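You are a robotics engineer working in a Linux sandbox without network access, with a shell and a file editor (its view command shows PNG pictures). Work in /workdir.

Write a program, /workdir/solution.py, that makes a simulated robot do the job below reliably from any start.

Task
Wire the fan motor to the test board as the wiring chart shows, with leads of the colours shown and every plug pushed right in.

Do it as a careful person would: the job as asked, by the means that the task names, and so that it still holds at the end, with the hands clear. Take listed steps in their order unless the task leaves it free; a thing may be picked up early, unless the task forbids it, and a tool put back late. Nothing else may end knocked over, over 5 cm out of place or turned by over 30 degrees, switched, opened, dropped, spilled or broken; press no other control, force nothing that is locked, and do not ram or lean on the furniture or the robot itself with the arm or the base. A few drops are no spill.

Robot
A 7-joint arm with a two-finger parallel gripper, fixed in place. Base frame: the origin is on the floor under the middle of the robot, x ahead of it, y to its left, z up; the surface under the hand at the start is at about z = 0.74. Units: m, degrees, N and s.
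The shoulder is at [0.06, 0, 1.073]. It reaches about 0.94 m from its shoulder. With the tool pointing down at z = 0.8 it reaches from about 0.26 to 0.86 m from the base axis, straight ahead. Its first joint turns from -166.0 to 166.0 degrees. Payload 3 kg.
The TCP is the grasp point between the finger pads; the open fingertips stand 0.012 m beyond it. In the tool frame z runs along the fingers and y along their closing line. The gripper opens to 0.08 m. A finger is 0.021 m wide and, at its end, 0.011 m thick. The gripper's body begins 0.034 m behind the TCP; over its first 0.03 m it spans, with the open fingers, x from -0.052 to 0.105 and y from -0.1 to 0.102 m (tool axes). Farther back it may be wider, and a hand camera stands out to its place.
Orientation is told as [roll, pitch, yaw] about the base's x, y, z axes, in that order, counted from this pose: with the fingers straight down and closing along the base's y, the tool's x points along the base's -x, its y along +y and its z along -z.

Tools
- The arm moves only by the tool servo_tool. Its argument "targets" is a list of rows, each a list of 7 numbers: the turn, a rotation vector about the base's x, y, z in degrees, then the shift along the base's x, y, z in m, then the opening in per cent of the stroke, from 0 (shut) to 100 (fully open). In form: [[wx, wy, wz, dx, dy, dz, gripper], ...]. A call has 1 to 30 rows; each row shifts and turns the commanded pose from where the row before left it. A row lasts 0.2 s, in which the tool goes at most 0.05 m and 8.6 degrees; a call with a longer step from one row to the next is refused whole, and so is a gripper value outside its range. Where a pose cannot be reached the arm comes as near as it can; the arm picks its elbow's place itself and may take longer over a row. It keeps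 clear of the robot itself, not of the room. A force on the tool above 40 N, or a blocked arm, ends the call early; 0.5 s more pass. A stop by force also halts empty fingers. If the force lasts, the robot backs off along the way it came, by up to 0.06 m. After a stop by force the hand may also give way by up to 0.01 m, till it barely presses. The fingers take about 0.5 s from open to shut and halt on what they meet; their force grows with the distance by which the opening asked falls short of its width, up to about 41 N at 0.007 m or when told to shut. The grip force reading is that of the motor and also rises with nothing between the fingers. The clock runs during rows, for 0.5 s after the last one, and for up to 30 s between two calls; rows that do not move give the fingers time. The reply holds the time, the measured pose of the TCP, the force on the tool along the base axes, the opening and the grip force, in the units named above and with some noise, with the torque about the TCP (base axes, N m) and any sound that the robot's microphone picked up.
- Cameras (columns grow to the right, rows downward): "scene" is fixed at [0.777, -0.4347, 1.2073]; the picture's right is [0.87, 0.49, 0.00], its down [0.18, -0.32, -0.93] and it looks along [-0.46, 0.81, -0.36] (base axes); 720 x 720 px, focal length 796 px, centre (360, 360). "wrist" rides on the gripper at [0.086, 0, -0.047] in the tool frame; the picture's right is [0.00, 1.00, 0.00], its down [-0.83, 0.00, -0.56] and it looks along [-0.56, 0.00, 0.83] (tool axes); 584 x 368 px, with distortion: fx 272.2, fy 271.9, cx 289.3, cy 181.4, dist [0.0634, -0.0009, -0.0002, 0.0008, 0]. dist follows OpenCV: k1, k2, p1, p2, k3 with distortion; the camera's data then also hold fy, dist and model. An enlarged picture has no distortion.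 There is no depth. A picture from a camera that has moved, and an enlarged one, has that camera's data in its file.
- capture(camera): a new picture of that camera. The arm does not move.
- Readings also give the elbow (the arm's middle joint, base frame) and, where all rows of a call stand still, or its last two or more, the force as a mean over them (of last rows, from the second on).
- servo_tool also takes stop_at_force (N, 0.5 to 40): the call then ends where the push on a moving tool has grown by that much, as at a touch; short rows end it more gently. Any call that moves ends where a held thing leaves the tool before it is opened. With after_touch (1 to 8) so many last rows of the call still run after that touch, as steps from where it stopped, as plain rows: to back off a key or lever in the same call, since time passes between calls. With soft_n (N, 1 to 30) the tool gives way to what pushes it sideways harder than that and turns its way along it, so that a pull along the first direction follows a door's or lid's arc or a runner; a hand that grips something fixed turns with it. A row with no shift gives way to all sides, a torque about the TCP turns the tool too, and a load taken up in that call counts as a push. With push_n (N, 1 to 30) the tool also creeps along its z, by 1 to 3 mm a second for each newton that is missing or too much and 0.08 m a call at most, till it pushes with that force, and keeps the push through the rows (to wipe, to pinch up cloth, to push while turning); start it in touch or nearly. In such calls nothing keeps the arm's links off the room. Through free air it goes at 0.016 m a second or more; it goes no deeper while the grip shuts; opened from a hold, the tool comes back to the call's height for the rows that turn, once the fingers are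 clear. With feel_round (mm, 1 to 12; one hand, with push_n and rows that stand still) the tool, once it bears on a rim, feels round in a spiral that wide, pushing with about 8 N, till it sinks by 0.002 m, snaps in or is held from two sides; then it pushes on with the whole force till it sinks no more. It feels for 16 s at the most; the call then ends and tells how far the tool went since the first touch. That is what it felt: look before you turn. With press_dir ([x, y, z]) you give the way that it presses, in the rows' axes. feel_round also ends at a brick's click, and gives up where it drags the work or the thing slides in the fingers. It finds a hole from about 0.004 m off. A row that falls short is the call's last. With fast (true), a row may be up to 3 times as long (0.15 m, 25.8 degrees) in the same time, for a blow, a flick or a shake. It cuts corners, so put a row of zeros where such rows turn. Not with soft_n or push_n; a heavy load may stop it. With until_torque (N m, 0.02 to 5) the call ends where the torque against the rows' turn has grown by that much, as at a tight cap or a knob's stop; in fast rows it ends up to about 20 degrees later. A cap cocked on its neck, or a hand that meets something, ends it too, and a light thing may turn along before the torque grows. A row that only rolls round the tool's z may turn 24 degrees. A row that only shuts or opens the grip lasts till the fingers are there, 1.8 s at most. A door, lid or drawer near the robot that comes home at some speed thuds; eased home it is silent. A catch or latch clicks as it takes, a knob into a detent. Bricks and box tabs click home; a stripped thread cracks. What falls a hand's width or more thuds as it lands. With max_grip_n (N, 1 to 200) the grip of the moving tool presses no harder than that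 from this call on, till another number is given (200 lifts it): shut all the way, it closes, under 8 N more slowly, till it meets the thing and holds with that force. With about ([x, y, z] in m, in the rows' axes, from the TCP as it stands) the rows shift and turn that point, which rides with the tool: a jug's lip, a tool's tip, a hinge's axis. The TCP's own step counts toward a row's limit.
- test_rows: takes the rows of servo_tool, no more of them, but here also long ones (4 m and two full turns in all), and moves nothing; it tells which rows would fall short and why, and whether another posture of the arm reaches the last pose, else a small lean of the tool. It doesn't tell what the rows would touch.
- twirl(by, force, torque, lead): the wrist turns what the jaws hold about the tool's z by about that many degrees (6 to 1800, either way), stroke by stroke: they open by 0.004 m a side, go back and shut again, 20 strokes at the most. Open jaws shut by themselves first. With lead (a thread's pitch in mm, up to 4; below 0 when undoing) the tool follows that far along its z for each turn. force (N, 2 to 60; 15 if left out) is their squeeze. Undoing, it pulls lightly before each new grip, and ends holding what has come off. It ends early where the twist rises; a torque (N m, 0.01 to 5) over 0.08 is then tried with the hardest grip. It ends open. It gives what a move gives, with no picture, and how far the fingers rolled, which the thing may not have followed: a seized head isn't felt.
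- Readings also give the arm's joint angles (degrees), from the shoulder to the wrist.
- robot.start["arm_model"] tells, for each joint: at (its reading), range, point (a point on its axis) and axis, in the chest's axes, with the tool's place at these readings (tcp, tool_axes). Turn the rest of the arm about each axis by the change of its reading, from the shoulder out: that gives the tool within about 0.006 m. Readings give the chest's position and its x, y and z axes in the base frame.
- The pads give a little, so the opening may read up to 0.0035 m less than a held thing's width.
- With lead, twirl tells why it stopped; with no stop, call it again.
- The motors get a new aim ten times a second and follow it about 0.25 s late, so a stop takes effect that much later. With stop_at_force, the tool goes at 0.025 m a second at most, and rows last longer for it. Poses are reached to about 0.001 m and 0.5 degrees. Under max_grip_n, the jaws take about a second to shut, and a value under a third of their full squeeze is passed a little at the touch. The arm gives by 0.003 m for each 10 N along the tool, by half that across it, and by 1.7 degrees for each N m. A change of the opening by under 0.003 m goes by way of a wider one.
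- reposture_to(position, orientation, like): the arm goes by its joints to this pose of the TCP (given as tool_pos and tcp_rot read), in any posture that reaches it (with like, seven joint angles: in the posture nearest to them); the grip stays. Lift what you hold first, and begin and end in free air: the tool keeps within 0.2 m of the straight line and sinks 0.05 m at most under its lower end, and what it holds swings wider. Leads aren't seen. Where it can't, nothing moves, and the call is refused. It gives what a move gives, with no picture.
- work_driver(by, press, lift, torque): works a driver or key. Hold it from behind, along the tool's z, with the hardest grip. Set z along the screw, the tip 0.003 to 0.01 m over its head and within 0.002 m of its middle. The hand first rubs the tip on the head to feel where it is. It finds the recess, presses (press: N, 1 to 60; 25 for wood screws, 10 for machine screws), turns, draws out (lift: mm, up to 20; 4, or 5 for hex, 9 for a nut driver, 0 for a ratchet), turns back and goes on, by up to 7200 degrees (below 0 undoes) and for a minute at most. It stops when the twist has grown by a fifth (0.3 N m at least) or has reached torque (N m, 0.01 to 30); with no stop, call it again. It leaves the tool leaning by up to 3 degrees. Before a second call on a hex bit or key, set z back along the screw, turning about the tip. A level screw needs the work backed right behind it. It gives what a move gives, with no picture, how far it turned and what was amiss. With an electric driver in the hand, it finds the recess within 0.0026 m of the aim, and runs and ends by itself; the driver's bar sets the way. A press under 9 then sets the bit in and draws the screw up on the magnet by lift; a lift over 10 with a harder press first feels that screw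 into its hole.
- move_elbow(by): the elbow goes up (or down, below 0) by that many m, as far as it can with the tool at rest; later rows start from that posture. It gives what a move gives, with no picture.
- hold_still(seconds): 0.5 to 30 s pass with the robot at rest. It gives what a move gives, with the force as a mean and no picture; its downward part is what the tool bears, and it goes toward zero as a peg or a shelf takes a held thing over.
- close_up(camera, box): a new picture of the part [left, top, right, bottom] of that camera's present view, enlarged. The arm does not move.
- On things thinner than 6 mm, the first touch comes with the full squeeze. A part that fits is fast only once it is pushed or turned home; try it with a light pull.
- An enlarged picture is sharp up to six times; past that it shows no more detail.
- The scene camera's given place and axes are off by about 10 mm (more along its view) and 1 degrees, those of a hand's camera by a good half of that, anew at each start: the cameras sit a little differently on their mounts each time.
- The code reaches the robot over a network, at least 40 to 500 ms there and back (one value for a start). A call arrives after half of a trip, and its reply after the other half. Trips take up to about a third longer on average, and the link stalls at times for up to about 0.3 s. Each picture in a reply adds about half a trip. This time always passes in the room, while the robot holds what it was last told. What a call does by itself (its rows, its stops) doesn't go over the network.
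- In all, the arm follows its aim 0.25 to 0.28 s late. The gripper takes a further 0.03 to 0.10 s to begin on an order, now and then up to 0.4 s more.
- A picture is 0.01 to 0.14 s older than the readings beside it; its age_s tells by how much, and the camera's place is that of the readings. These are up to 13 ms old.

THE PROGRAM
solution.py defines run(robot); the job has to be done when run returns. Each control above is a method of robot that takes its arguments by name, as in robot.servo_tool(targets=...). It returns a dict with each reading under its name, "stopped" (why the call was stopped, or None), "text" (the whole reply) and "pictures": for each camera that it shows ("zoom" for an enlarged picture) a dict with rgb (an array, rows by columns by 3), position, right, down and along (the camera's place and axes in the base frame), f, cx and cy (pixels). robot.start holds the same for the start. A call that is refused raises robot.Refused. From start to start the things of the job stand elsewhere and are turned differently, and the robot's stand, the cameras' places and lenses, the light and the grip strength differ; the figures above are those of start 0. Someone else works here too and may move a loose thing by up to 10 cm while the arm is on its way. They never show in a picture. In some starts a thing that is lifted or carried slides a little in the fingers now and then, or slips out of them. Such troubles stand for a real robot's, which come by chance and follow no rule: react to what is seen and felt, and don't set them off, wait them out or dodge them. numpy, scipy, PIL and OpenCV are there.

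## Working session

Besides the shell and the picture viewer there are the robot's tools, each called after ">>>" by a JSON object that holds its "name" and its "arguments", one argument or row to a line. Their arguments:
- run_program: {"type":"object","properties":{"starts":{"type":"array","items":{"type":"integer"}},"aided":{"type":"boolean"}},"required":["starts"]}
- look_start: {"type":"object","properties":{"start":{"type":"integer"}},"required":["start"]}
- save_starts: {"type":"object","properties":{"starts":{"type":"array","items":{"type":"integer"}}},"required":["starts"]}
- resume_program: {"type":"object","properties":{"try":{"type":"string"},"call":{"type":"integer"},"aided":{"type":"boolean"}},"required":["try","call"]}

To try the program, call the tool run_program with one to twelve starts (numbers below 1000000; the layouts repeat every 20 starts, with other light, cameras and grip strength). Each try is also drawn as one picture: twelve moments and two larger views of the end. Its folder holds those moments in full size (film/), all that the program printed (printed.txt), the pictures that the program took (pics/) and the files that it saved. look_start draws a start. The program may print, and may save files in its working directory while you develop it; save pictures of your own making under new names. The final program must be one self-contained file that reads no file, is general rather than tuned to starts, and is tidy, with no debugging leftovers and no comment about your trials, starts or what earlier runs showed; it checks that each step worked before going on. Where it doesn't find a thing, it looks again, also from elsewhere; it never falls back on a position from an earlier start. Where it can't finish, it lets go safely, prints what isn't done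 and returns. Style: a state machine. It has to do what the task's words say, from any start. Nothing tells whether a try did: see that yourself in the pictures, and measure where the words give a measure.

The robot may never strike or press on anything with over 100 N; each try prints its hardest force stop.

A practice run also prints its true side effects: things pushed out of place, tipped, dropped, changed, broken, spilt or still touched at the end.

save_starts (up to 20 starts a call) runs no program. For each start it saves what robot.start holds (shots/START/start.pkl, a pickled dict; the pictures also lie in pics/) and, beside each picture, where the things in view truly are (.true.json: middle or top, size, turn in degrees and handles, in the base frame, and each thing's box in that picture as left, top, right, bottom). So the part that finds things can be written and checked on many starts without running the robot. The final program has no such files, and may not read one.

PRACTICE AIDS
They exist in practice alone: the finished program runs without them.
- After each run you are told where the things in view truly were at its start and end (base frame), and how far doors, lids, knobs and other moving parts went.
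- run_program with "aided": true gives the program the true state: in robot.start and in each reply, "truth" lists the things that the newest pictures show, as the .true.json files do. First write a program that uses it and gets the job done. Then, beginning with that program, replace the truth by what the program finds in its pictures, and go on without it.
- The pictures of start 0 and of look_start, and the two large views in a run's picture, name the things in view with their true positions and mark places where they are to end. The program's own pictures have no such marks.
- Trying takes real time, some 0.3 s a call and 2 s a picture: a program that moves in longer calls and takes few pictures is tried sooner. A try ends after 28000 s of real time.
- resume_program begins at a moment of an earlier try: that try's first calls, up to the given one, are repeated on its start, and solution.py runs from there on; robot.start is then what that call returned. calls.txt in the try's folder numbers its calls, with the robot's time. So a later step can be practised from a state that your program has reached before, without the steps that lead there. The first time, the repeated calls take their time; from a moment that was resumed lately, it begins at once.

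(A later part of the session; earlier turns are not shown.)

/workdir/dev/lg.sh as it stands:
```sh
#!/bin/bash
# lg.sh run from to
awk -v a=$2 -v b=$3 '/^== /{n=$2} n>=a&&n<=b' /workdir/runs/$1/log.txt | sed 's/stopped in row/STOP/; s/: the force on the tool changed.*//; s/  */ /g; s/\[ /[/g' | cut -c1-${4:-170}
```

```bash
cd /workdir; python3 dev/sm.py runs/022_start175 | sed 's/ends \[[^]]*\]//; s/entry \[[^]]*\]//; s/UNWIND \[[^]]*\] \[[^]|]*/UNW/g' | cut -c1-230
```

```text
##### runs/022_start175 == 443 approach t=5928 real=6329 44
 | UNW| UNW
5  yellow [-124 -95 6] yaw -1 -> (10, 13) cost 0.00 gap 0.024 [0 -6 -1] [-127.3 -94.5 14.5]   land 10 [-150. -460.    6.] -6 d-4.9 d-0.5S | UNW
15  yellow [-13 -333 45] yaw 0 -> (10, 13) cost 0.70 gap 0.024 [0 -6 0] [-21.4 -333 53.5]  plug in 0.7 | heard pop  land 10 [-148. -462.    6.] -7 d-3.1 d-0.2S    B13(-148,-461,6;-6)?
26  yellow [-13 -333 45] yaw 0 -> (10, 13) cost 2.51 gap 0.024 [0 -6 0] [-21.4 -333 53.5]  plug in 0.7 | heard pop  land 10 [-148. -462.    6.] -7 d-2.5 d0.1S    B13(-148,-461,6;-6)?
37  yellow [-13 -333 45] yaw 0 -> (10, 13) cost 0.70 gap 0.024 [0 -6 0] [-21.4 -333 53.5]  plug in 0.7 | heard pop  land 10 [-148. -462.    6.] -7  F d0.1S d0.0S    B13(-148,-461,6;-6)?
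48  yellow [-13 -333 45] yaw 0 -> (10, 13) cost 0.70 gap 0.024 [0 -6 0] [-21.4 -333 53.5]  plug in 0.7 | heard pop  land 10 [-148. -462.    6.] -7 d-3.3S d0.0S | UNW
59  yellow [-13 -333 45] yaw 0 -> (10, 13) cost 0.70 gap 0.024 [0 -6 0] [-21.4 -333 53.5]  plug in 0.7 | heard pop  land 10 [-148. -462.    6.] -7 d-3.9 d-0.1S    B13(-148,-461,6;-6)?
70  yellow [-13 -333 45] yaw 0 -> (10, 13) cost 2.30 gap 0.024 [0 -6 0] [-21.4 -333 53.5]  plug in 0.7 | heard pop  land 10 [-148. -462.    6.] -7 d-3.2 d0.1S    B13(-148,-461,6;-6)?
81  yellow [-13 -333 45] yaw 0 -> (10, 13) cost 0.90 gap 0.027 [0 -6 -8] [-21.4 -332.9 53.5]  plug in 0.7 | did not close on what they should.    B13(-148,-461,6;-6)?
86  yellow [-13 -333 45] yaw 0 -> (10, 13) cost 4.24 gap 0.024 [0 -6 0] [-21.4 -333 53.5]  plug in 2.3 | heard pop  land 10 [-148. -462.    6.] -7 d-4.3 d-0.1S    B13(-148,-461,6;-6)?
97  yellow [-13 -333 45] yaw 0 -> (10, 13) cost 2.30 gap 0.024 [0 -6 0] [-21.4 -333 53.5]  plug in 2.3 | heard pop  land 10 [-144. -462.    6.] -7 d-3.3 d-0.2S | UNW
108  yellow [-13 -333 45] yaw 0 -> (10, 13) cost 2.30 gap 0.024 [0 -6 0] [-21.4 -333 53.5]  plug in 2.3 | heard pop  land 10 [-148. -462.    6.] -7  F d-6.3 d-0.3S    B13(-148,-461,6;-6)?
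119  yellow [-13 -333 45] yaw 0 -> (10, 13) cost 2.30 gap 0.024 [0 -6 0] [-21.4 -333 53.5]  plug in 2.3 | heard pop  land 10 [-148. -462.    6.] -7 d-3.3S d0.3S    B13(-148,-461,6;-6)?
130  yellow [-13 -333 45] yaw 0 -> (10, 13) cost 2.30 gap 0.024 [0 -6 0] [-21.4 -333 53.5]  plug in 2.3 | heard pop  land 10 [-148. -462.    6.] -7 d-4.9 d-0.2S    B13(-148,-461,6;-6)?
141  yellow [-13 -333 45] yaw 0 -> (10, 13) cost 2.30 gap 0.024 [0 -6 0] [-21.4 -333 53.5]  plug in 2.3 | heard pop  land 10 [-150. -460.    6.] -6  F d-0.2S d0.0S    B13(-150,-459,6;-6)?
152  yellow [-13 -333 45] yaw 0 -> (10, 13) cost 2.30 gap 0.024 [0 -6 0] [-21.4 -333 53.5]  plug in 2.3 | heard pop  land 10 [-148. -462.    6.] -7 d-5.2 d-0.1S | UNW
163  yellow [-13 -333 45] yaw 0 -> (10, 13) cost 2.50 gap 0.027 [0 -6 -8] [-21.4 -332.9 53.5]  plug in 2.3 | did not close on what they should.    B13(-148,-461,6;-6)?
168  yellow [-13 -333 45] yaw 0 -> (10, 13) cost 4.07 gap 0.024 [0 -11 0] [-22.3 -333 54.3]  plug in 3.9000000000000004 | heard pop  land 10 [-148. -462.    6.] -7  F d0.1S d0.3S    B13(-148,-461,6;-6)?
179  yellow [-13 -333 45] yaw 0 -> (10, 13) cost 3.90 gap 0.024 [0 -6 0] [-21.4 -333 53.5]  plug in 3.9000000000000004 | heard pop  land 10 [-148. -462.    6.] -7 d-5.9  F d0.4S    B13(-148,-461,6;-6)?
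190  yellow [-13 -333 45] yaw 0 -> (10, 13) cost 5.55 gap 0.024 [0 -6 0] [-21.4 -333 53.5]  plug in 3.9000000000000004 | heard pop  land 10 [-150. -460.    6.] -6 d-3.1 d-0.1S    B13(-150,-459,6;-6)?
201  yellow [-13 -333 45] yaw 0 -> (10, 13) cost 5.55 gap 0.024 [0 -6 0] [-21.4 -333 53.5]  plug in 3.9000000000000004 | heard pop  land 10 [-148. -462.    6.] -7 d-3.5S d0.0S | UNW
212  yellow [-13 -333 45] yaw 0 -> (10, 13) cost 3.90 gap 0.024 [0 -6 0] [-21.4 -333 53.5]  plug in 3.9000000000000004 | heard pop  land 10 [-148. -462.    6.] -7 d-3.2 d-0.3S | UNW
223  yellow [-13 -333 45] yaw 0 -> (10, 13) cost 3.90 gap 0.024 [0 -6 0] [-21.4 -333 53.5]  plug in 3.9000000000000004 | heard pop  land 10 [-146. -462.    6.] -7 d-2.9 d0.0S    B13(-146,-461,6;-6)?
234  yellow [-13 -333 45] yaw 0 -> (10, 13) cost 4.10 gap 0.027 [0 -6 -8] [-21.4 -332.9 53.5]  plug in 3.90000000000000 | did not close on what they should.    B13(-146,-461,6;-6)?
239  yellow [-13 -333 45] yaw 0 -> (10, 13) cost 5.50 gap 0.024 [0 -6 0] [-21.4 -333 53.5]  plug in 5.500000000000001 | heard pop  land 10 [-148. -462.    6.] -7  F d-0.0S d0.0S    B13(-148,-461,6;-6)?
250  yellow [-13 -333 45] yaw 0 -> (10, 13) cost 5.50 gap 0.024 [0 -6 0] [-21.4 -333 53.5]  plug in 5.500000000000001 | heard pop  land 10 [-150. -460.    6.] -6  F d-0.2S d-0.2S    B13(-150,-459,6;-6)?
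261  yellow [-13 -333 45] yaw 0 -> (10, 13) cost 5.50 gap 0.024 [0 -6 0] [-21.4 -333 53.5]  plug in 5.500000000000001 | heard pop  land 10 [-148. -462.    6.] -7 d-4.2 d0.2S    B13(-148,-461,6;-6)?
272  yellow [-13 -333 45] yaw 0 -> (10, 13) cost 5.50 gap 0.024 [0 -6 0] [-21.4 -333 53.5]  plug in 5.500000000000001 | heard pop  land 10 [-146. -464.    6.] -7 d-5.9 d-0.1S | UNW
283  yellow [-13 -333 45] yaw 0 -> (10, 13) cost 5.50 gap 0.024 [0 -6 0] [-21.4 -333 53.5]  plug in 5.500000000000001 | heard pop  land 10 [-150. -460.    6.] -6  F d-0.4S d-0.0S    B13(-150,-459,6;-6)?
294  red [-52 -153 6] yaw -4 -> (4, 7) cost 0.00 gap 0.024 [0 -6 -4] [-55.8 -152.5 14.5]   land 7 [-138. -100.    6.] 5  F d-0.8S d-0.9S    ends [ 6.7 99.  99. ]  B13(-150,-459,6;-6)? B4(-144,-77,6;61)
304  red [-144 -78 6] yaw 61 -> (4, 7) cost 0.21 gap 0.024 [0 -6 61] [-145.8 -80.7 14.5]  d-0.2  F d0.3S    B13(-150,-459,6;-6)?
313  red [-100 -28 6] yaw 13 -> (2, 3) cost 1.56 gap 0.031 [0 -6 29] [-103.6 -28.8 17.2]   land 2 [-106. -166.    6.] -7 d-6.7 d-0.9S    ends [ 4.8 99.  99. ]  B13(-150,-459,6;-6)? B3(-102,-179,6;-31)
323  red [-103 -179 6] yaw -31 -> (2, 3) cost 0.03 gap 0.024 [0 -6 -31] [-105.6 -177.6 14.5]  d-4.5 d-0.9S    B13(-150,-459,6;-6)?
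332  yellow [-13 -333 45] yaw 0 -> (10, 13) cost 5.91 gap 0.024 [0 -11 0] [-22.3 -333 54.3]  plug in 5.500000000000001 | heard pop  land 10 [-148. -462.    6.] -7 d-5.1 d-0.6S    B13(-148,-461,6;-6)?
343  yellow [-13 -333 45] yaw 0 -> (10, 13) cost 5.50 gap 0.024 [0 -6 0] [-21.4 -333 53.5]  plug in 5.500000000000001 | heard pop  land 10 [-150. -460.    6.] -6 d-3.0 d0.2S    B13(-150,-459,6;-6)?
354  yellow [-13 -333 45] yaw 0 -> (10, 13) cost 7.15 gap 0.024 [0 -6 0] [-21.4 -333 53.5]  plug in 5.500000000000001 | heard pop  land 10 [-148. -462.    6.] -7 d-3.0 d0.1S    B13(-148,-461,6;-6)?
365  yellow [-13 -333 45] yaw 0 -> (10, 13) cost 5.50 gap 0.024 [0 -6 0] [-21.4 -333 53.5]  plug in 5.500000000000001 | heard pop  land 10 [-150. -460.    6.] -6 d-3.5 d-0.1S | UNW
376  yellow [-13 -333 45] yaw 0 -> (10, 13) cost 7.48 gap 0.024 [0 -6 0] [-21.4 -333 53.5]  plug in 5.500000000000001 | heard pop  land 10 [-150. -460.    6.] -6 d-5.3 d-0.1S    B13(-150,-459,6;-6)?
387  yellow [-13 -333 45] yaw 0 -> (10, 13) cost 5.67 gap 0.024 [0 -11 0] [-22.3 -333 54.3]  plug in 5.500000000000001 | heard pop  land 10 [-148. -462.    6.] -7 d-3.9 d-0.1S    B13(-148,-461,6;-6)?
398  yellow [-13 -333 45] yaw 0 -> (10, 13) cost 5.50 gap 0.024 [0 -6 0] [-21.4 -333 53.5]  plug in 5.500000000000001 | heard pop  land 10 [-148. -462.    6.] -7 d-6.2 d-0.5S    B13(-148,-461,6;-6)?
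409  yellow [-13 -333 45] yaw 0 -> (10, 13) cost 5.50 gap 0.024 [0 -6 0] [-21.4 -333 53.5]  plug in 5.500000000000001 | heard pop  land 10 [-148. -462.    6.] -7 d-3.3 d0.4S | UNW
420  yellow [-13 -333 45] yaw 0 -> (10, 13) cost 5.50 gap 0.024 [0 -6 0] [-21.4 -333 53.5]  plug in 5.500000000000001 | heard pop  land 10 [-150. -460.    6.] -6  F d-6.7  F d-5.8S    B13(-150,-459,6;-6)?
431  yellow [-13 -333 45] yaw 0 -> (10, 13) cost 5.50 gap 0.024 [0 -6 0] [-21.4 -333 53.5]  plug in 5.500000000000001 | heard pop  land 10 [-148. -462.    6.] -7  F d-0.2S d0.2S    B13(-148,-461,6;-6)?
442  red [-104 -501 6] yaw -13 -> (1, 5) cost 0.00 gap 0.024 [0 -6 -13] [-107.4 -500.4 14.5]  | is no longer where it was. | Not done: the black lead from socket 8 to socket 11. | Not done: the red lead from socket 1 to socket 5. 
```

View /workdir/runs/022_start175/film.png

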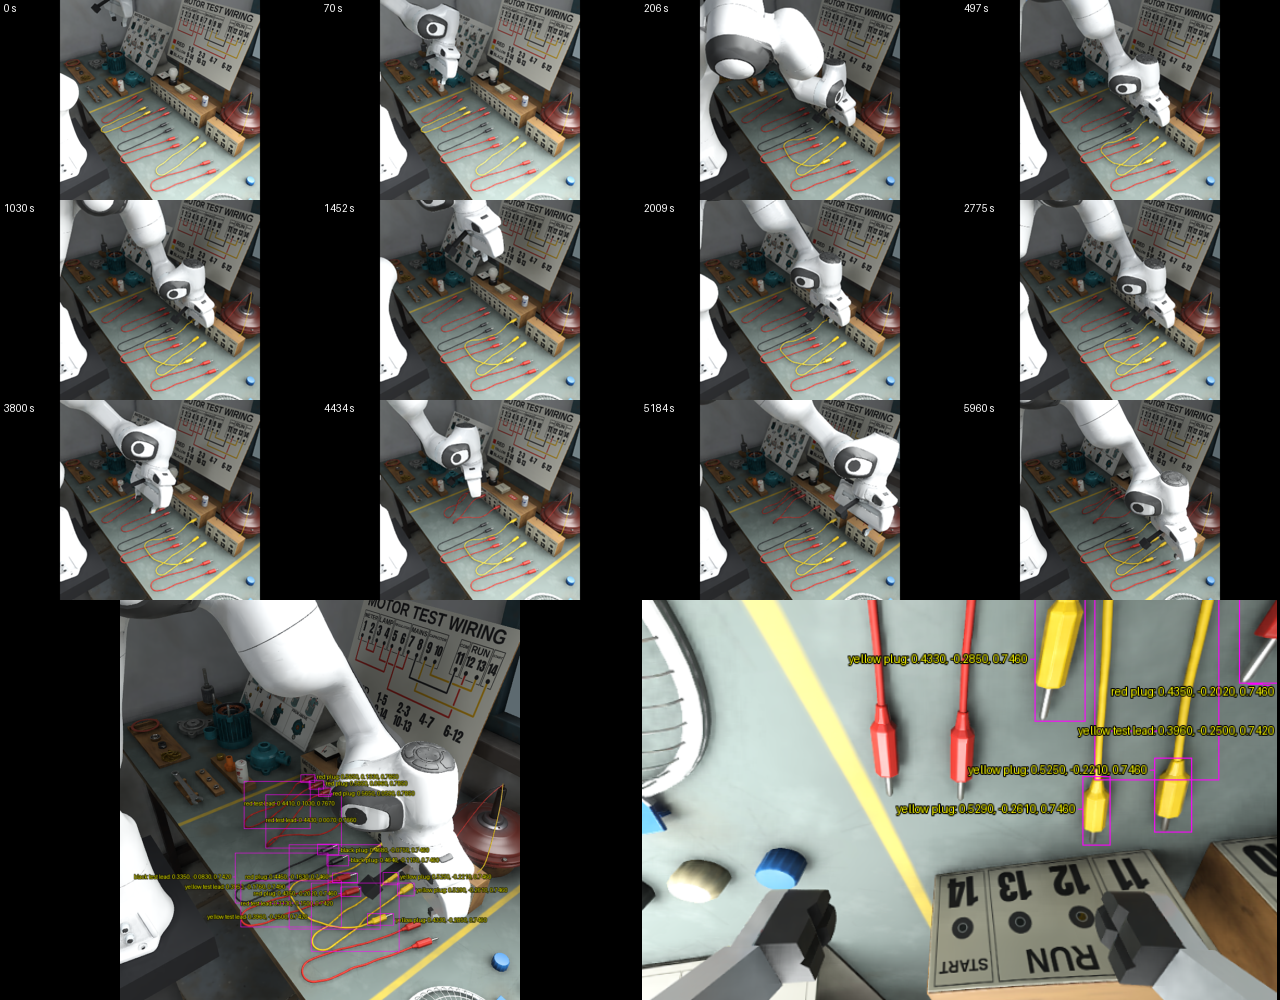

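```bash
cd /workdir; ls; wc -l src/*.py; dev/lg.sh 022_start175 1 40 400
```

```text
dev
joints.txt
log.txt
pics
runs
shots
solution.py
src
start0
v
  341 src/10_base.py
  175 src/20_board.py
   67 src/25_chart.py
  186 src/30_plugs.py
   63 src/40_cables.py
  203 src/50_grips.py
   54 src/60_order.py
  429 src/70_job.py
 1518 total
== 1 find_board t=0 real=0
== 2 read_chart t=27 real=30
== 3 find_neighbours t=33 real=36
== 4 survey t=46 real=47
!! UNWIND [11. 22. -56. 122. 12. 55. -52.] [-57. -36. 6. 147. 15. 62. -58.]
!! UNWIND [-23. 10. 50. 130. -2. 56. 28.] [44. -40. -11. 150. -16. 60. 42.]
 b0.68(-114,-283,6;-4) b0.65(-111,-243,6;-4) r0.88(-52,-152,6;-3) r0.86(-109,11,6;13) r0.85(-55,-192,6;-4) r0.83(-100,-27,6;13) r0.49(-104,-500,6;-16) y0.88(-124,-134,6;0) y0.88(-123,-94,6;0) y0.48(-53,-390,6;4) y0.46(-49,-430,6;4)
== 5 choose t=102 real=124
 yellow [-124. -95. 6.] yaw -1 -> (10, 13) cost 0.00 gap 0.024 [0. -6. -1.] [-127.3 -94.5 14.5] entry [-1. 0. 13.] plug in 0.0
== 6 approach t=102 real=126
 t136 p [-127.5 -95.8 104.7] aim-p [-1.2 1.3 0.3] [-0.3 -6. -0.8] F [0.3 1. -0.2] op 0.0799 0.1 
== 7 reach t=136 real=137
 t138 p [-127.9 -96.6 78. ] aim-p [-0.8 2.1 0. ] [-0.5 -6.4 -0.7] F [-0.1 -0.3 0.1] op 0.0 25.8 
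 t141 p [-129.7 -93.5 29.5] aim-p [0.2 1.1 -1.5] [-0.5 -6.4 -0.7] F [0.6 0.4 -0.6] op 0.0 25.7 
 t142 p [-129.5 -93.7 29.1] aim-p [0. 1.3 -1.1] [-0.5 -6.4 -0.7] F [-0.1 -0. -0.1] op 0.0242 0.1 
 t146 p [-125.8 -95.7 15.9] aim-p [-1.4 2.4 -2.4] [-0.5 -6.3 -0.7] F [-0.6 0.2 -0.1] op 0.0242 0.0 
== 8 take t=146 real=140
 t148 p [-125.8 -95.6 16. ] aim-p [-1.4 2.3 -2.5] [-0.5 -6.4 -0.7] F [-0. 0.2 -0. ] op 0.0112 7.1 
 t149 p [-125.8 -95.6 16. ] aim-p [-1.4 2.3 -2.5] [-0.5 -6.4 -0.7] F [-0.1 -0.4 0.1] op 0.0111 15.7 
 t150 p [-126.3 -95. 36.3] aim-p [-0.9 1.7 -2.8] [-0.4 -6.4 -0.7] F [-0.3 -0.1 -0.4] op 0.0111 16.2 
 t152 p [-126.4 -95. 36.1] aim-p [-0.8 1.7 -2.6] [-0.5 -6.4 -0.7] F [0.1 -0.1 -0.3] op 0.0108 33.1 
== 9 lift t=152 real=145
 t156 p [-126.9 -96.1 122.2] aim-p [-0.3 2.8 -2.2] [-0.4 27.9 -0.7] F [-0.1 -0.3 -0.8] op 0.0108 33.1 
 t165 p [-125.9 -94.8 322.7] aim-p [-1.3 1.5 -2.7] [-0.4 27.8 -0.2] F [-0.2 0.1 0.9] op 0.0108 32.6 
 t174 p [-170.5 -95.7 533. ] aim-p [0.5 2.4 -3. ] [-0.3 -12.1 0.1] F [0.1 -0.2 -0.7] op 0.0108 32.8 
== 10 lay t=174 real=170
 t178 p [-190. -360.7 553. ] aim-p [0. 1.2 -3. ] [-0.6 9.6 0.2] F [-0.5 1. -1.5] op 0.0108 32.9 
 t181 p [-189.9 -460.8 552. ] aim-p [-0.1 1.3 -2. ] [-0.6 9.6 0.2] F [-0. 0.6 -0.3] op 0.0108 32.7 
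 t184 p [-114.9 -460.7 542.3] aim-p [-0. 1.4 -2.3] [-0.5 -6.4 0. ] F [0.3 -0.4 -0.6] op 0.0108 33.5 
 t190 p [-91.9 -363.1 151.9] aim-p [-1.1 1.7 -2.2] [-0.5 -6.5 0. ] F [0.1 0. 0. ] op 0.0108 33.3 
 t195 p [-44.8 -335.1 87. ] aim-p [-1.1 2.1 -4. ] [-0.5 -6.4 0. ] F [-1.1 0.2 -0.8] op 0.0108 33.5 
!! # land 10 [-150. -460. 6.] -6
== 11 insert t=195 real=194
 t197 p [-46.7 -335.3 58.5] aim-p [-0.2 2.3 -3.5] [-0.5 -6.4 0. ] F [-0. 0.8 0.1] op 0.0108 33.1 
 t198 p [-41.1 -335.4 57.1] aim-p [-0.8 2.4 -2.1] [-0.4 -6.4 0. ] F [0.5 -1. -0.5] op 0.0108 33.2 
 t199 p [-37.3 -333.6 54.5] aim-p [-0.3 2.9 -1.6] [-0.5 -6.4 0. ] F [-0.7 1.1 -0.1] op 0.0108 33.5 
 t201 p [-19.7 -332.9 54.8] aim-p [-0. 2.6 -1.6] [-0.5 -6.1 -0.2] F [2.1 -2.6 -0.7] op 0.0108 32.7 STOP 6
!! depth -0.004881429100917477 
== 12 push_home t=201 real=202
 t202 p [-20.1 -333. 54.8] aim-p [0.4 0.1 0. ] [-0.7 -6.2 0.1] F [0.8 2.8 -4.9] op 0.0108 32.7 
 t205 p [-15.3 -333.3 55.1] aim-p [-0. 0.4 -0.3] [-0.8 -5.9 0.3] F [-1. 1.4 -2.7] op 0.0108 33.1 snap STOP 8
!! depth -0.0005155543348744355 snap
== 13 release t=205 real=206
 t206 p [-15.3 -333.4 55.1] aim-p [-0. 0.1 0. ] [-0.9 -5.9 0.6] F [-0.9 5.2 -4.6] op 0.0108 33.1 
 t208 p [-15.3 -333.4 55.2] aim-p [-0. 0.1 -0.1] [-0.9 -5.9 0.5] F [-0.1 -0.2 -0.1] op 0.0218 0.1 
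 t209 p [-27.5 -335.5 108.8] aim-p [0.2 2.2 -3.7] [-1.3 -6.4 0.6] F [0.1 0.2 -0.2] op 0.0218 0.1 
== 14 survey t=209 real=209
!! UNWIND [97. -32. -120. 135. -53. 32. 17.] [-34. -41. 11. 151. 14. 58. -32.]
!! # ends [99. 99.]
 b0.70(-114,-283,6;-4) b0.60(-111,-243,6;-4) r0.87(-109,11,6;13) r0.85(-55,-192,6;-4) r0.84(-52,-152,6;-3) r0.84(-100,-27,6;13) r0.46(-104,-500,6;-16) y0.44(-53,-390,6;4) y0.43(-49,-430,6;4)
!! # B13(-150,-459,6;-6)?
== 15 choose t=259 real=281
 yellow [-13. -333. 45.] yaw 0 -> (10, 13) cost 0.70 gap 0.024 [0. -6. 0.] [-21.4 -333. 53.5] entry [-1. 0. 14.] plug in 0.7
== 16 approach t=259 real=281
 t292 p [-21.6 -337.2 108.5] aim-p [-1.2 4.2 -1.5] [-0.2 -6.2 0.3] F [0.3 0.1 -0.5] op 0.0796 0.1 
== 17 reach t=292 real=294
 t294 p [-22.4 -336.8 82.1] aim-p [-0.4 3.8 -0.1] [-0.3 -6.3 0.2] F [-0.1 -0. -0.1] op 0.0 26.0 
 t296 p [-21.2 -333.6 67.2] aim-p [-1.9 4.3 -0.2] [-0.3 -6.3 0.2] F [-0.6 -1.1 -0.3] op 0.0 25.8 
 t297 p [-21.2 -333.4 67.1] aim-p [-1.9 4.1 -0.1] [-0.3 -6.3 0.2] F [0. 0.2 0. ] op 0.0241 0.1 
 t298 p [-21.9 -333. 67.4] aim-p [-2.3 4. -0.4] [-0.3 -6.3 0.2] F [-0.1 -0.5 1. ] op 0.0241 0.0 
 t301 p [-22.7 -332.5 53.5] aim-p [-1. 3.4 -0.4] [-0.3 -6.3 0.2] F [0.5 -0.3 -0.4] op 0.0241 0.0 
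== 18 take t=301 real=298
 t304 p [-22.7 -333. 53.6] aim-p [-1. 3.9 -0.5] [-0.3 -6.3 -0.1] F [-0.9 -1.2 0.3] op 0.0117 7.1 
 t305 p [-22.8 -332.9 53.2] aim-p [-0.9 3.8 -0.1] [-0.3 -6.3 0.2] F [-1.7 -2.2 0.2] op 0.0112 15.7 
!! heard pop
 t307 p [-46.2 -337.1 53. ] aim-p [-0.8 4.2 0.2] [-0.4 -6.7 0.5] F [0.6 -0.5 0.7] op 0.0112 16.1 pop 
 t308 p [-46.9 -335.9 72.2] aim-p [-0.1 3. 1. ] [-0.4 -6.6 0.5] F [-0.4 -0.4 -0.3] op 0.0111 16.4 
 t309 p [-46.7 -335.9 72.1] aim-p [-0.3 3. 1.1] [-0.4 -6.6 0.5] F [-0. 0.1 0.1] op 0.0106 32.8 
== 19 unplug t=309 real=306
== 20 lift t=309 real=306
 t313 p [-99. -336.4 120.4] aim-p [-1. 3.5 -0.4] [-0.1 27.6 0.6] F [0.7 -0.3 0.8] op 0.0106 32.9 
 t322 p [-99.9 -336. 319.7] aim-p [-0.1 3.1 0.3] [-0.1 27.6 0.6] F [0.6 0.2 -0.5] op 0.0106 33.2 
 t331 p [-170.1 -336.7 530.3] aim-p [0.1 3.8 -0.3] [-0.3 -12.1 0.2] F [0.6 -0.2 0. ] op 0.0106 33.2 
== 21 lay t=331 real=333
 t334 p [-190.1 -363.5 551. ] aim-p [0.1 4. -1. ] [0. 9.6 0.2] F [0.7 0.2 0.1] op 0.0106 32.9 
 t337 p [-190.1 -463.2 550.6] aim-p [0.1 3.7 -0.6] [0. 9.6 0.2] F [-0.2 -0.3 -0.6] op 0.0106 33.0 
 t340 p [-112.8 -464.9 540.6] aim-p [-0.1 3.7 -0.6] [-0.4 -6.6 0.1] F [-0.2 -0.5 -0.7] op 0.0106 33.0 
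 t346 p [-98.2 -363.4 149.2] aim-p [-0.2 1.8 -0.8] [-0.3 -6.4 0.1] F [0.4 0.2 -0.1] op 0.0106 33.4 
 t351 p [-52.9 -336.3 81. ] aim-p [-0.9 3.3 0.2] [-0.1 -6.9 0.1] F [-0.2 1.4 -0.1] op 0.0106 33.2 
!! # land 10 [-148. -462. 6.] -7
== 22 insert t=351 real=356
 t353 p [-54.4 -336. 53.6] aim-p [-0.4 3. -0.4] [-0.1 -6.9 0.1] F [1.1 0.5 -0.2] op 0.0106 33.2 
 t354 p [-50.5 -335.7 52.5] aim-p [0.7 2.7 0.7] [-0.1 -6.9 0.1] F [0.4 0. -0.3] op 0.0106 32.8 
 t355 p [-44.2 -334.1 54.1] aim-p [0.1 3.7 -0.2] [-0.1 -6.9 0.1] F [-0.4 0.7 0.1] op 0.0106 32.6 
 t357 p [-25.9 -333.6 53.2] aim-p [-0.2 4. 0. ] [-0.1 -6.6 0.3] F [5.4 1.1 -2.3] op 0.0106 33.3 STOP 5
!! depth -0.003057985454635983 
== 23 push_home t=357 real=367
 t358 p [-25.9 -334.1 53. ] aim-p [-0. 0.5 0.2] [-0.3 -6.8 1. ] F [4.7 7.6 -2.8] op 0.0106 32.8 
 t360 p [-23.1 -334.1 53.1] aim-p [-0. 0.5 0.1] [-0.3 -6.7 1. ] F [-2.4 2.6 0.8] op 0.0106 32.7 snap STOP 8
!! depth -0.00024617940706114983 snap
== 24 release t=360 real=371
 t362 p [-23.1 -334.4 53. ] aim-p [-0. 0.3 0.1] [-0.5 -6.9 1.4] F [-1.8 6.2 0.7] op 0.0107 32.9 
 t363 p [-23.1 -334.3 53. ] aim-p [-0. 0.2 0.1] [-0.4 -6.9 1.4] F [-0.1 0.4 -0.1] op 0.0219 0.0 
 t365 p [-34.9 -335.4 102.6] aim-p [-0.2 1.3 0.5] [-0.5 -7. 1.4] F [0.1 -0.4 -0.5] op 0.0219 0.0 
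== 25 survey t=365 real=374
!! # ends [99. 99.]
 b0.64(-114,-284,6;-5) b0.59(-111,-243,6;-4) r0.88(-109,11,6;13) r0.85(-100,-27,6;13) r0.85(-52,-152,6;-3) r0.84(-55,-192,6;-4) r0.49(-104,-500,6;-16) r0.49(-133,-331,6;-14) r0.45(-143,-370,6;-14) y0.50(-53,-390,6;4) y0.48(-49,-430,6;4)
!! # B13(-148,-461,6;-6)?
== 26 choose t=405 real=436
 yellow [-13. -333. 45.] yaw 0 -> (10, 13) cost 2.51 gap 0.024 [0. -6. 0.] [-21.4 -333. 53.5] entry [-1. 0. 14.] plug in 0.7
== 27 approach t=405 real=436
 t437 p [-18.6 -335.1 107.6] aim-p [-4.2 2.1 -0.6] [-0.3 -6.2 -0.1] F [0.4 0.6 -0.2] op 0.08 0.1 
== 28 reach t=437 real=448
 t439 p [-20.1 -335.9 82. ] aim-p [-2.7 2.9 0. ] [-0.3 -6.4 -0.1] F [0. -0.1 -0.2] op 0.0003 17.5 
 t441 p [-23.9 -333.7 67.2] aim-p [-1.5 3.5 -0.1] [-0.3 -6.4 -0.1] F [-0.8 -0.3 0.4] op 0.0003 17.5 
 t442 p [-23.8 -333.7 67.2] aim-p [-1.6 3.5 -0.1] [-0.3 -6.4 -0.1] F [-0.2 0.2 -0.1] op 0.024 0.1 
 t443 p [-23.1 -333.1 67.3] aim-p [-1.6 3.4 -0.2] [-0.3 -6.4 -0.1] F [-0.4 0.1 -0.5] op 0.024 0.0 
 t446 p [-21.9 -333.9 52.7] aim-p [-1.1 4.2 0.6] [-0.3 -6.4 -0.1] F [0.8 0.4 0.3] op 0.024 0.1 
== 29 take t=446 real=451
 t449 p [-22. -333.5 52.8] aim-p [-1. 3.8 0.5] [-0.3 -6.4 0. ] F [0.2 0.3 -0.1] op 0.0117 6.5 
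 t451 p [-22. -333.5 52.8] aim-p [-1. 3.8 0.5] [-0.3 -6.4 0. ] F [0. 0.2 0.3] op 0.0112 16.3 
!! heard pop
 t452 p [-45.6 -337.6 52.8] aim-p [-1.4 4.1 0. ] [-0.6 -6.8 0. ] F [-1.2 -0.5 -0.3] op 0.0112 16.2 pop 
 t454 p [-46.8 -335.8 71.8] aim-p [-0.2 2.3 1. ] [-0.6 -6.8 0. ] F [0.4 -0.6 -0.3] op 0.0112 16.3 
 t455 p [-46.9 -336.6 71.4] aim-p [-0.1 3.1 1.4] [-0.6 -6.8 0. ] F [-0. -0.3 -0.3] op 0.0105 32.7 
== 30 unplug t=455 real=460
== 31 lift t=455 real=460
 t459 p [-99.4 -337.2 118.5] aim-p [-0.6 3.7 1.5] [-0.2 27.3 0.1] F [0.3 -0.6 -1. ] op 0.0104 32.9 
 t468 p [-100.1 -337.1 320.6] aim-p [0.1 3.6 -0.6] [-0.1 27.8 0.2] F [0.1 -0.1 -0.8] op 0.0104 33.2 
 t477 p [-169.5 -336. 530. ] aim-p [-0.5 2.5 0. ] [-0.2 -12.7 0.2] F [-0.5 -0.2 0.6] op 0.0104 33.2 
== 32 lay t=477 real=492
 t480 p [-190.2 -362.8 549.6] aim-p [0.2 3.3 0.4] [-0.3 9.4 0.3] F [0.3 0.9 -0.1] op 0.0104 32.7 
 t483 p [-189.4 -463.5 550.5] aim-p [-0.6 4. -0.5] [-0.3 9.4 0.3] F [0. -0.1 -0.8] op 0.0104 33.0 
 t486 p [-113. -464.1 540.4] aim-p [0.1 2.9 -0.4] [-0.1 -6.4 0.2] F [0.1 0.2 -0.5] op 0.0104 32.8 
 t492 p [-98.3 -365.2 149. ] aim-p [0.5 3.6 -0.9] [-0.4 -6.6 0.2] F [-0.2 -0.1 -0.1] op 0.0104 33.1 
 t496 p [-53.8 -336.3 82. ] aim-p [0.8 3.3 -1.2] [-0.3 -6.9 0.2] F [0.2 -0.2 -0.3] op 0.0104 32.7 
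!! # land 10 [-148. -462. 6.] -7
== 33 insert t=496 real=519
 t498 p [-53.7 -336.1 52.9] aim-p [-0.3 3.1 -0.1] [-0.3 -6.9 0.2] F [-0.6 1. 0. ] op 0.0104 33.6 
 t500 p [-49.4 -336.3 52.7] aim-p [0.4 3.3 0.1] [-0.3 -6.8 0.2] F [-0.8 0.2 -1.1] op 0.0104 33.0 
 t501 p [-43.4 -332.7 53.3] aim-p [-0.2 2.9 -0.4] [-0.3 -6.8 0.2] F [0.5 -0.1 0.9] op 0.0104 32.7 
 t503 p [-24.6 -333.2 52.6] aim-p [0. 3.2 -0.1] [-0.4 -6.9 0.3] F [4.9 -0.2 -1.2] op 0.0104 33.3 STOP 5
!! depth -0.0025330560218086774 
== 34 push_home t=503 real=528
 t504 p [-24.8 -333.6 52.4] aim-p [0.2 0.4 0.2] [-0.6 -7.1 0.9] F [6.4 5.6 -2.8] op 0.0104 32.8 
 t506 p [-21.9 -333.7 52.5] aim-p [-0. 0.5 0.1] [-0.4 -6.6 0.7] F [-0.4 -0.7 0.2] op 0.0104 32.8 snap STOP 8
!! depth 0.00012608512712562894 snap
== 35 release t=506 real=531
 t508 p [-21.9 -333.9 52.4] aim-p [-0. 0.2 0.1] [-0.4 -6.7 1.1] F [-0.6 -0. 2.2] op 0.0104 32.7 
 t509 p [-21.6 -333.9 51.6] aim-p [-0.3 0.2 0.9] [-0.1 -6.3 1.1] F [0.2 0. 0.2] op 0.0218 0.1 
 t511 p [-34.2 -333.5 101.4] aim-p [0.3 -0.2 1.1] [-0.1 -6.3 1. ] F [-0.1 0.3 -0.2] op 0.0218 0.0 
== 36 survey t=511 real=535
!! # ends [99. 99.]
 b0.72(-114,-283,6;-4) b0.61(-111,-243,6;-4) r0.87(-109,11,6;13) r0.83(-55,-192,6;-4) r0.83(-52,-152,6;-3) r0.82(-100,-27,6;13) r0.42(-133,-331,6;-13) r0.39(-104,-500,6;-15) r0.36(-143,-369,6;-13) y0.47(-53,-390,6;4) y0.46(-49,-430,6;3)
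!! # B13(-148,-461,6;-6)?
== 37 choose t=550 real=594
 yellow [-13. -333. 45.] yaw 0 -> (10, 13) cost 0.70 gap 0.024 [0. -6. 0.] [-21.4 -333. 53.5] entry [-1. 0. 14.] plug in 0.7
== 38 approach t=550 real=594
 t582 p [-21.4 -334.5 106.4] aim-p [-1.4 1.5 0.6] [-0.1 -5.8 0.4] F [0.4 0.8 0.1] op 0.08 0.0 
== 39 reach t=582 real=606
 t584 p [-20.3 -333.6 81.4] aim-p [-2.5 0.6 0.6] [-0.1 -5.7 0.4] F [0.3 -0.4 -0.3] op 0.0 18.0 
 t585 p [-23.9 -333. 67.2] aim-p [-1.3 0.5 0.5] [-0.1 -5.7 0.4] F [-0.9 -0.3 0. ] op 0.0 18.0 
 t586 p [-24. -333. 67.3] aim-p [-1.2 0.5 0.4] [-0.1 -5.7 0.4] F [-0. -0.2 -0.3] op 0.0239 0.0 
 t588 p [-24. -333. 67.3] aim-p [-0.4 0.5 0.4] [-0.1 -5.7 0.4] F [0. -0.2 0.8] op 0.0239 0.0 
 t589 p [-22.7 -332.7 67.5] aim-p [-0.8 0.2 0.2] [-0.1 -5.7 0.4] F [-0.4 0.3 0.2] op 0.0239 0.1 
 t592 p [-21.9 -332.9 52.2] aim-p [-0.3 0. 1.5] [-0.1 -5.7 0.4] F [0.9 0.3 -0.2] op 0.0239 0.0 
== 40 take t=592 real=611
 t594 p [-21.9 -333.1 52.4] aim-p [-0.3 0.2 1.3] [-0.1 -5.7 0.2] F [-0.8 -1.2 -0. ] op 0.0114 12.1 
 t596 p [-21.9 -333.1 52.4] aim-p [-0.3 0.2 1.3] [-0.2 -5.7 0.3] F [-1.4 -2. 0.2] op 0.0109 16.0 
!! heard pop
 t597 p [-46.7 -331.8 49.8] aim-p [-0.3 -1.3 2.6] [0. -5.5 0.8] F [-0.1 0.8 -0.3] op 0.0109 16.0 pop 
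 t599 p [-45.9 -333.1 70.9] aim-p [-1.1 0. 1.5] [0. -5.5 0.8] F [0.4 0.5 0.4] op 0.0109 15.9 
 t600 p [-46. -333.2 70.8] aim-p [-1. 0.1 1.6] [0. -5.5 0.7] F [-0.4 0.2 -0.3] op 0.011 32.9 
```

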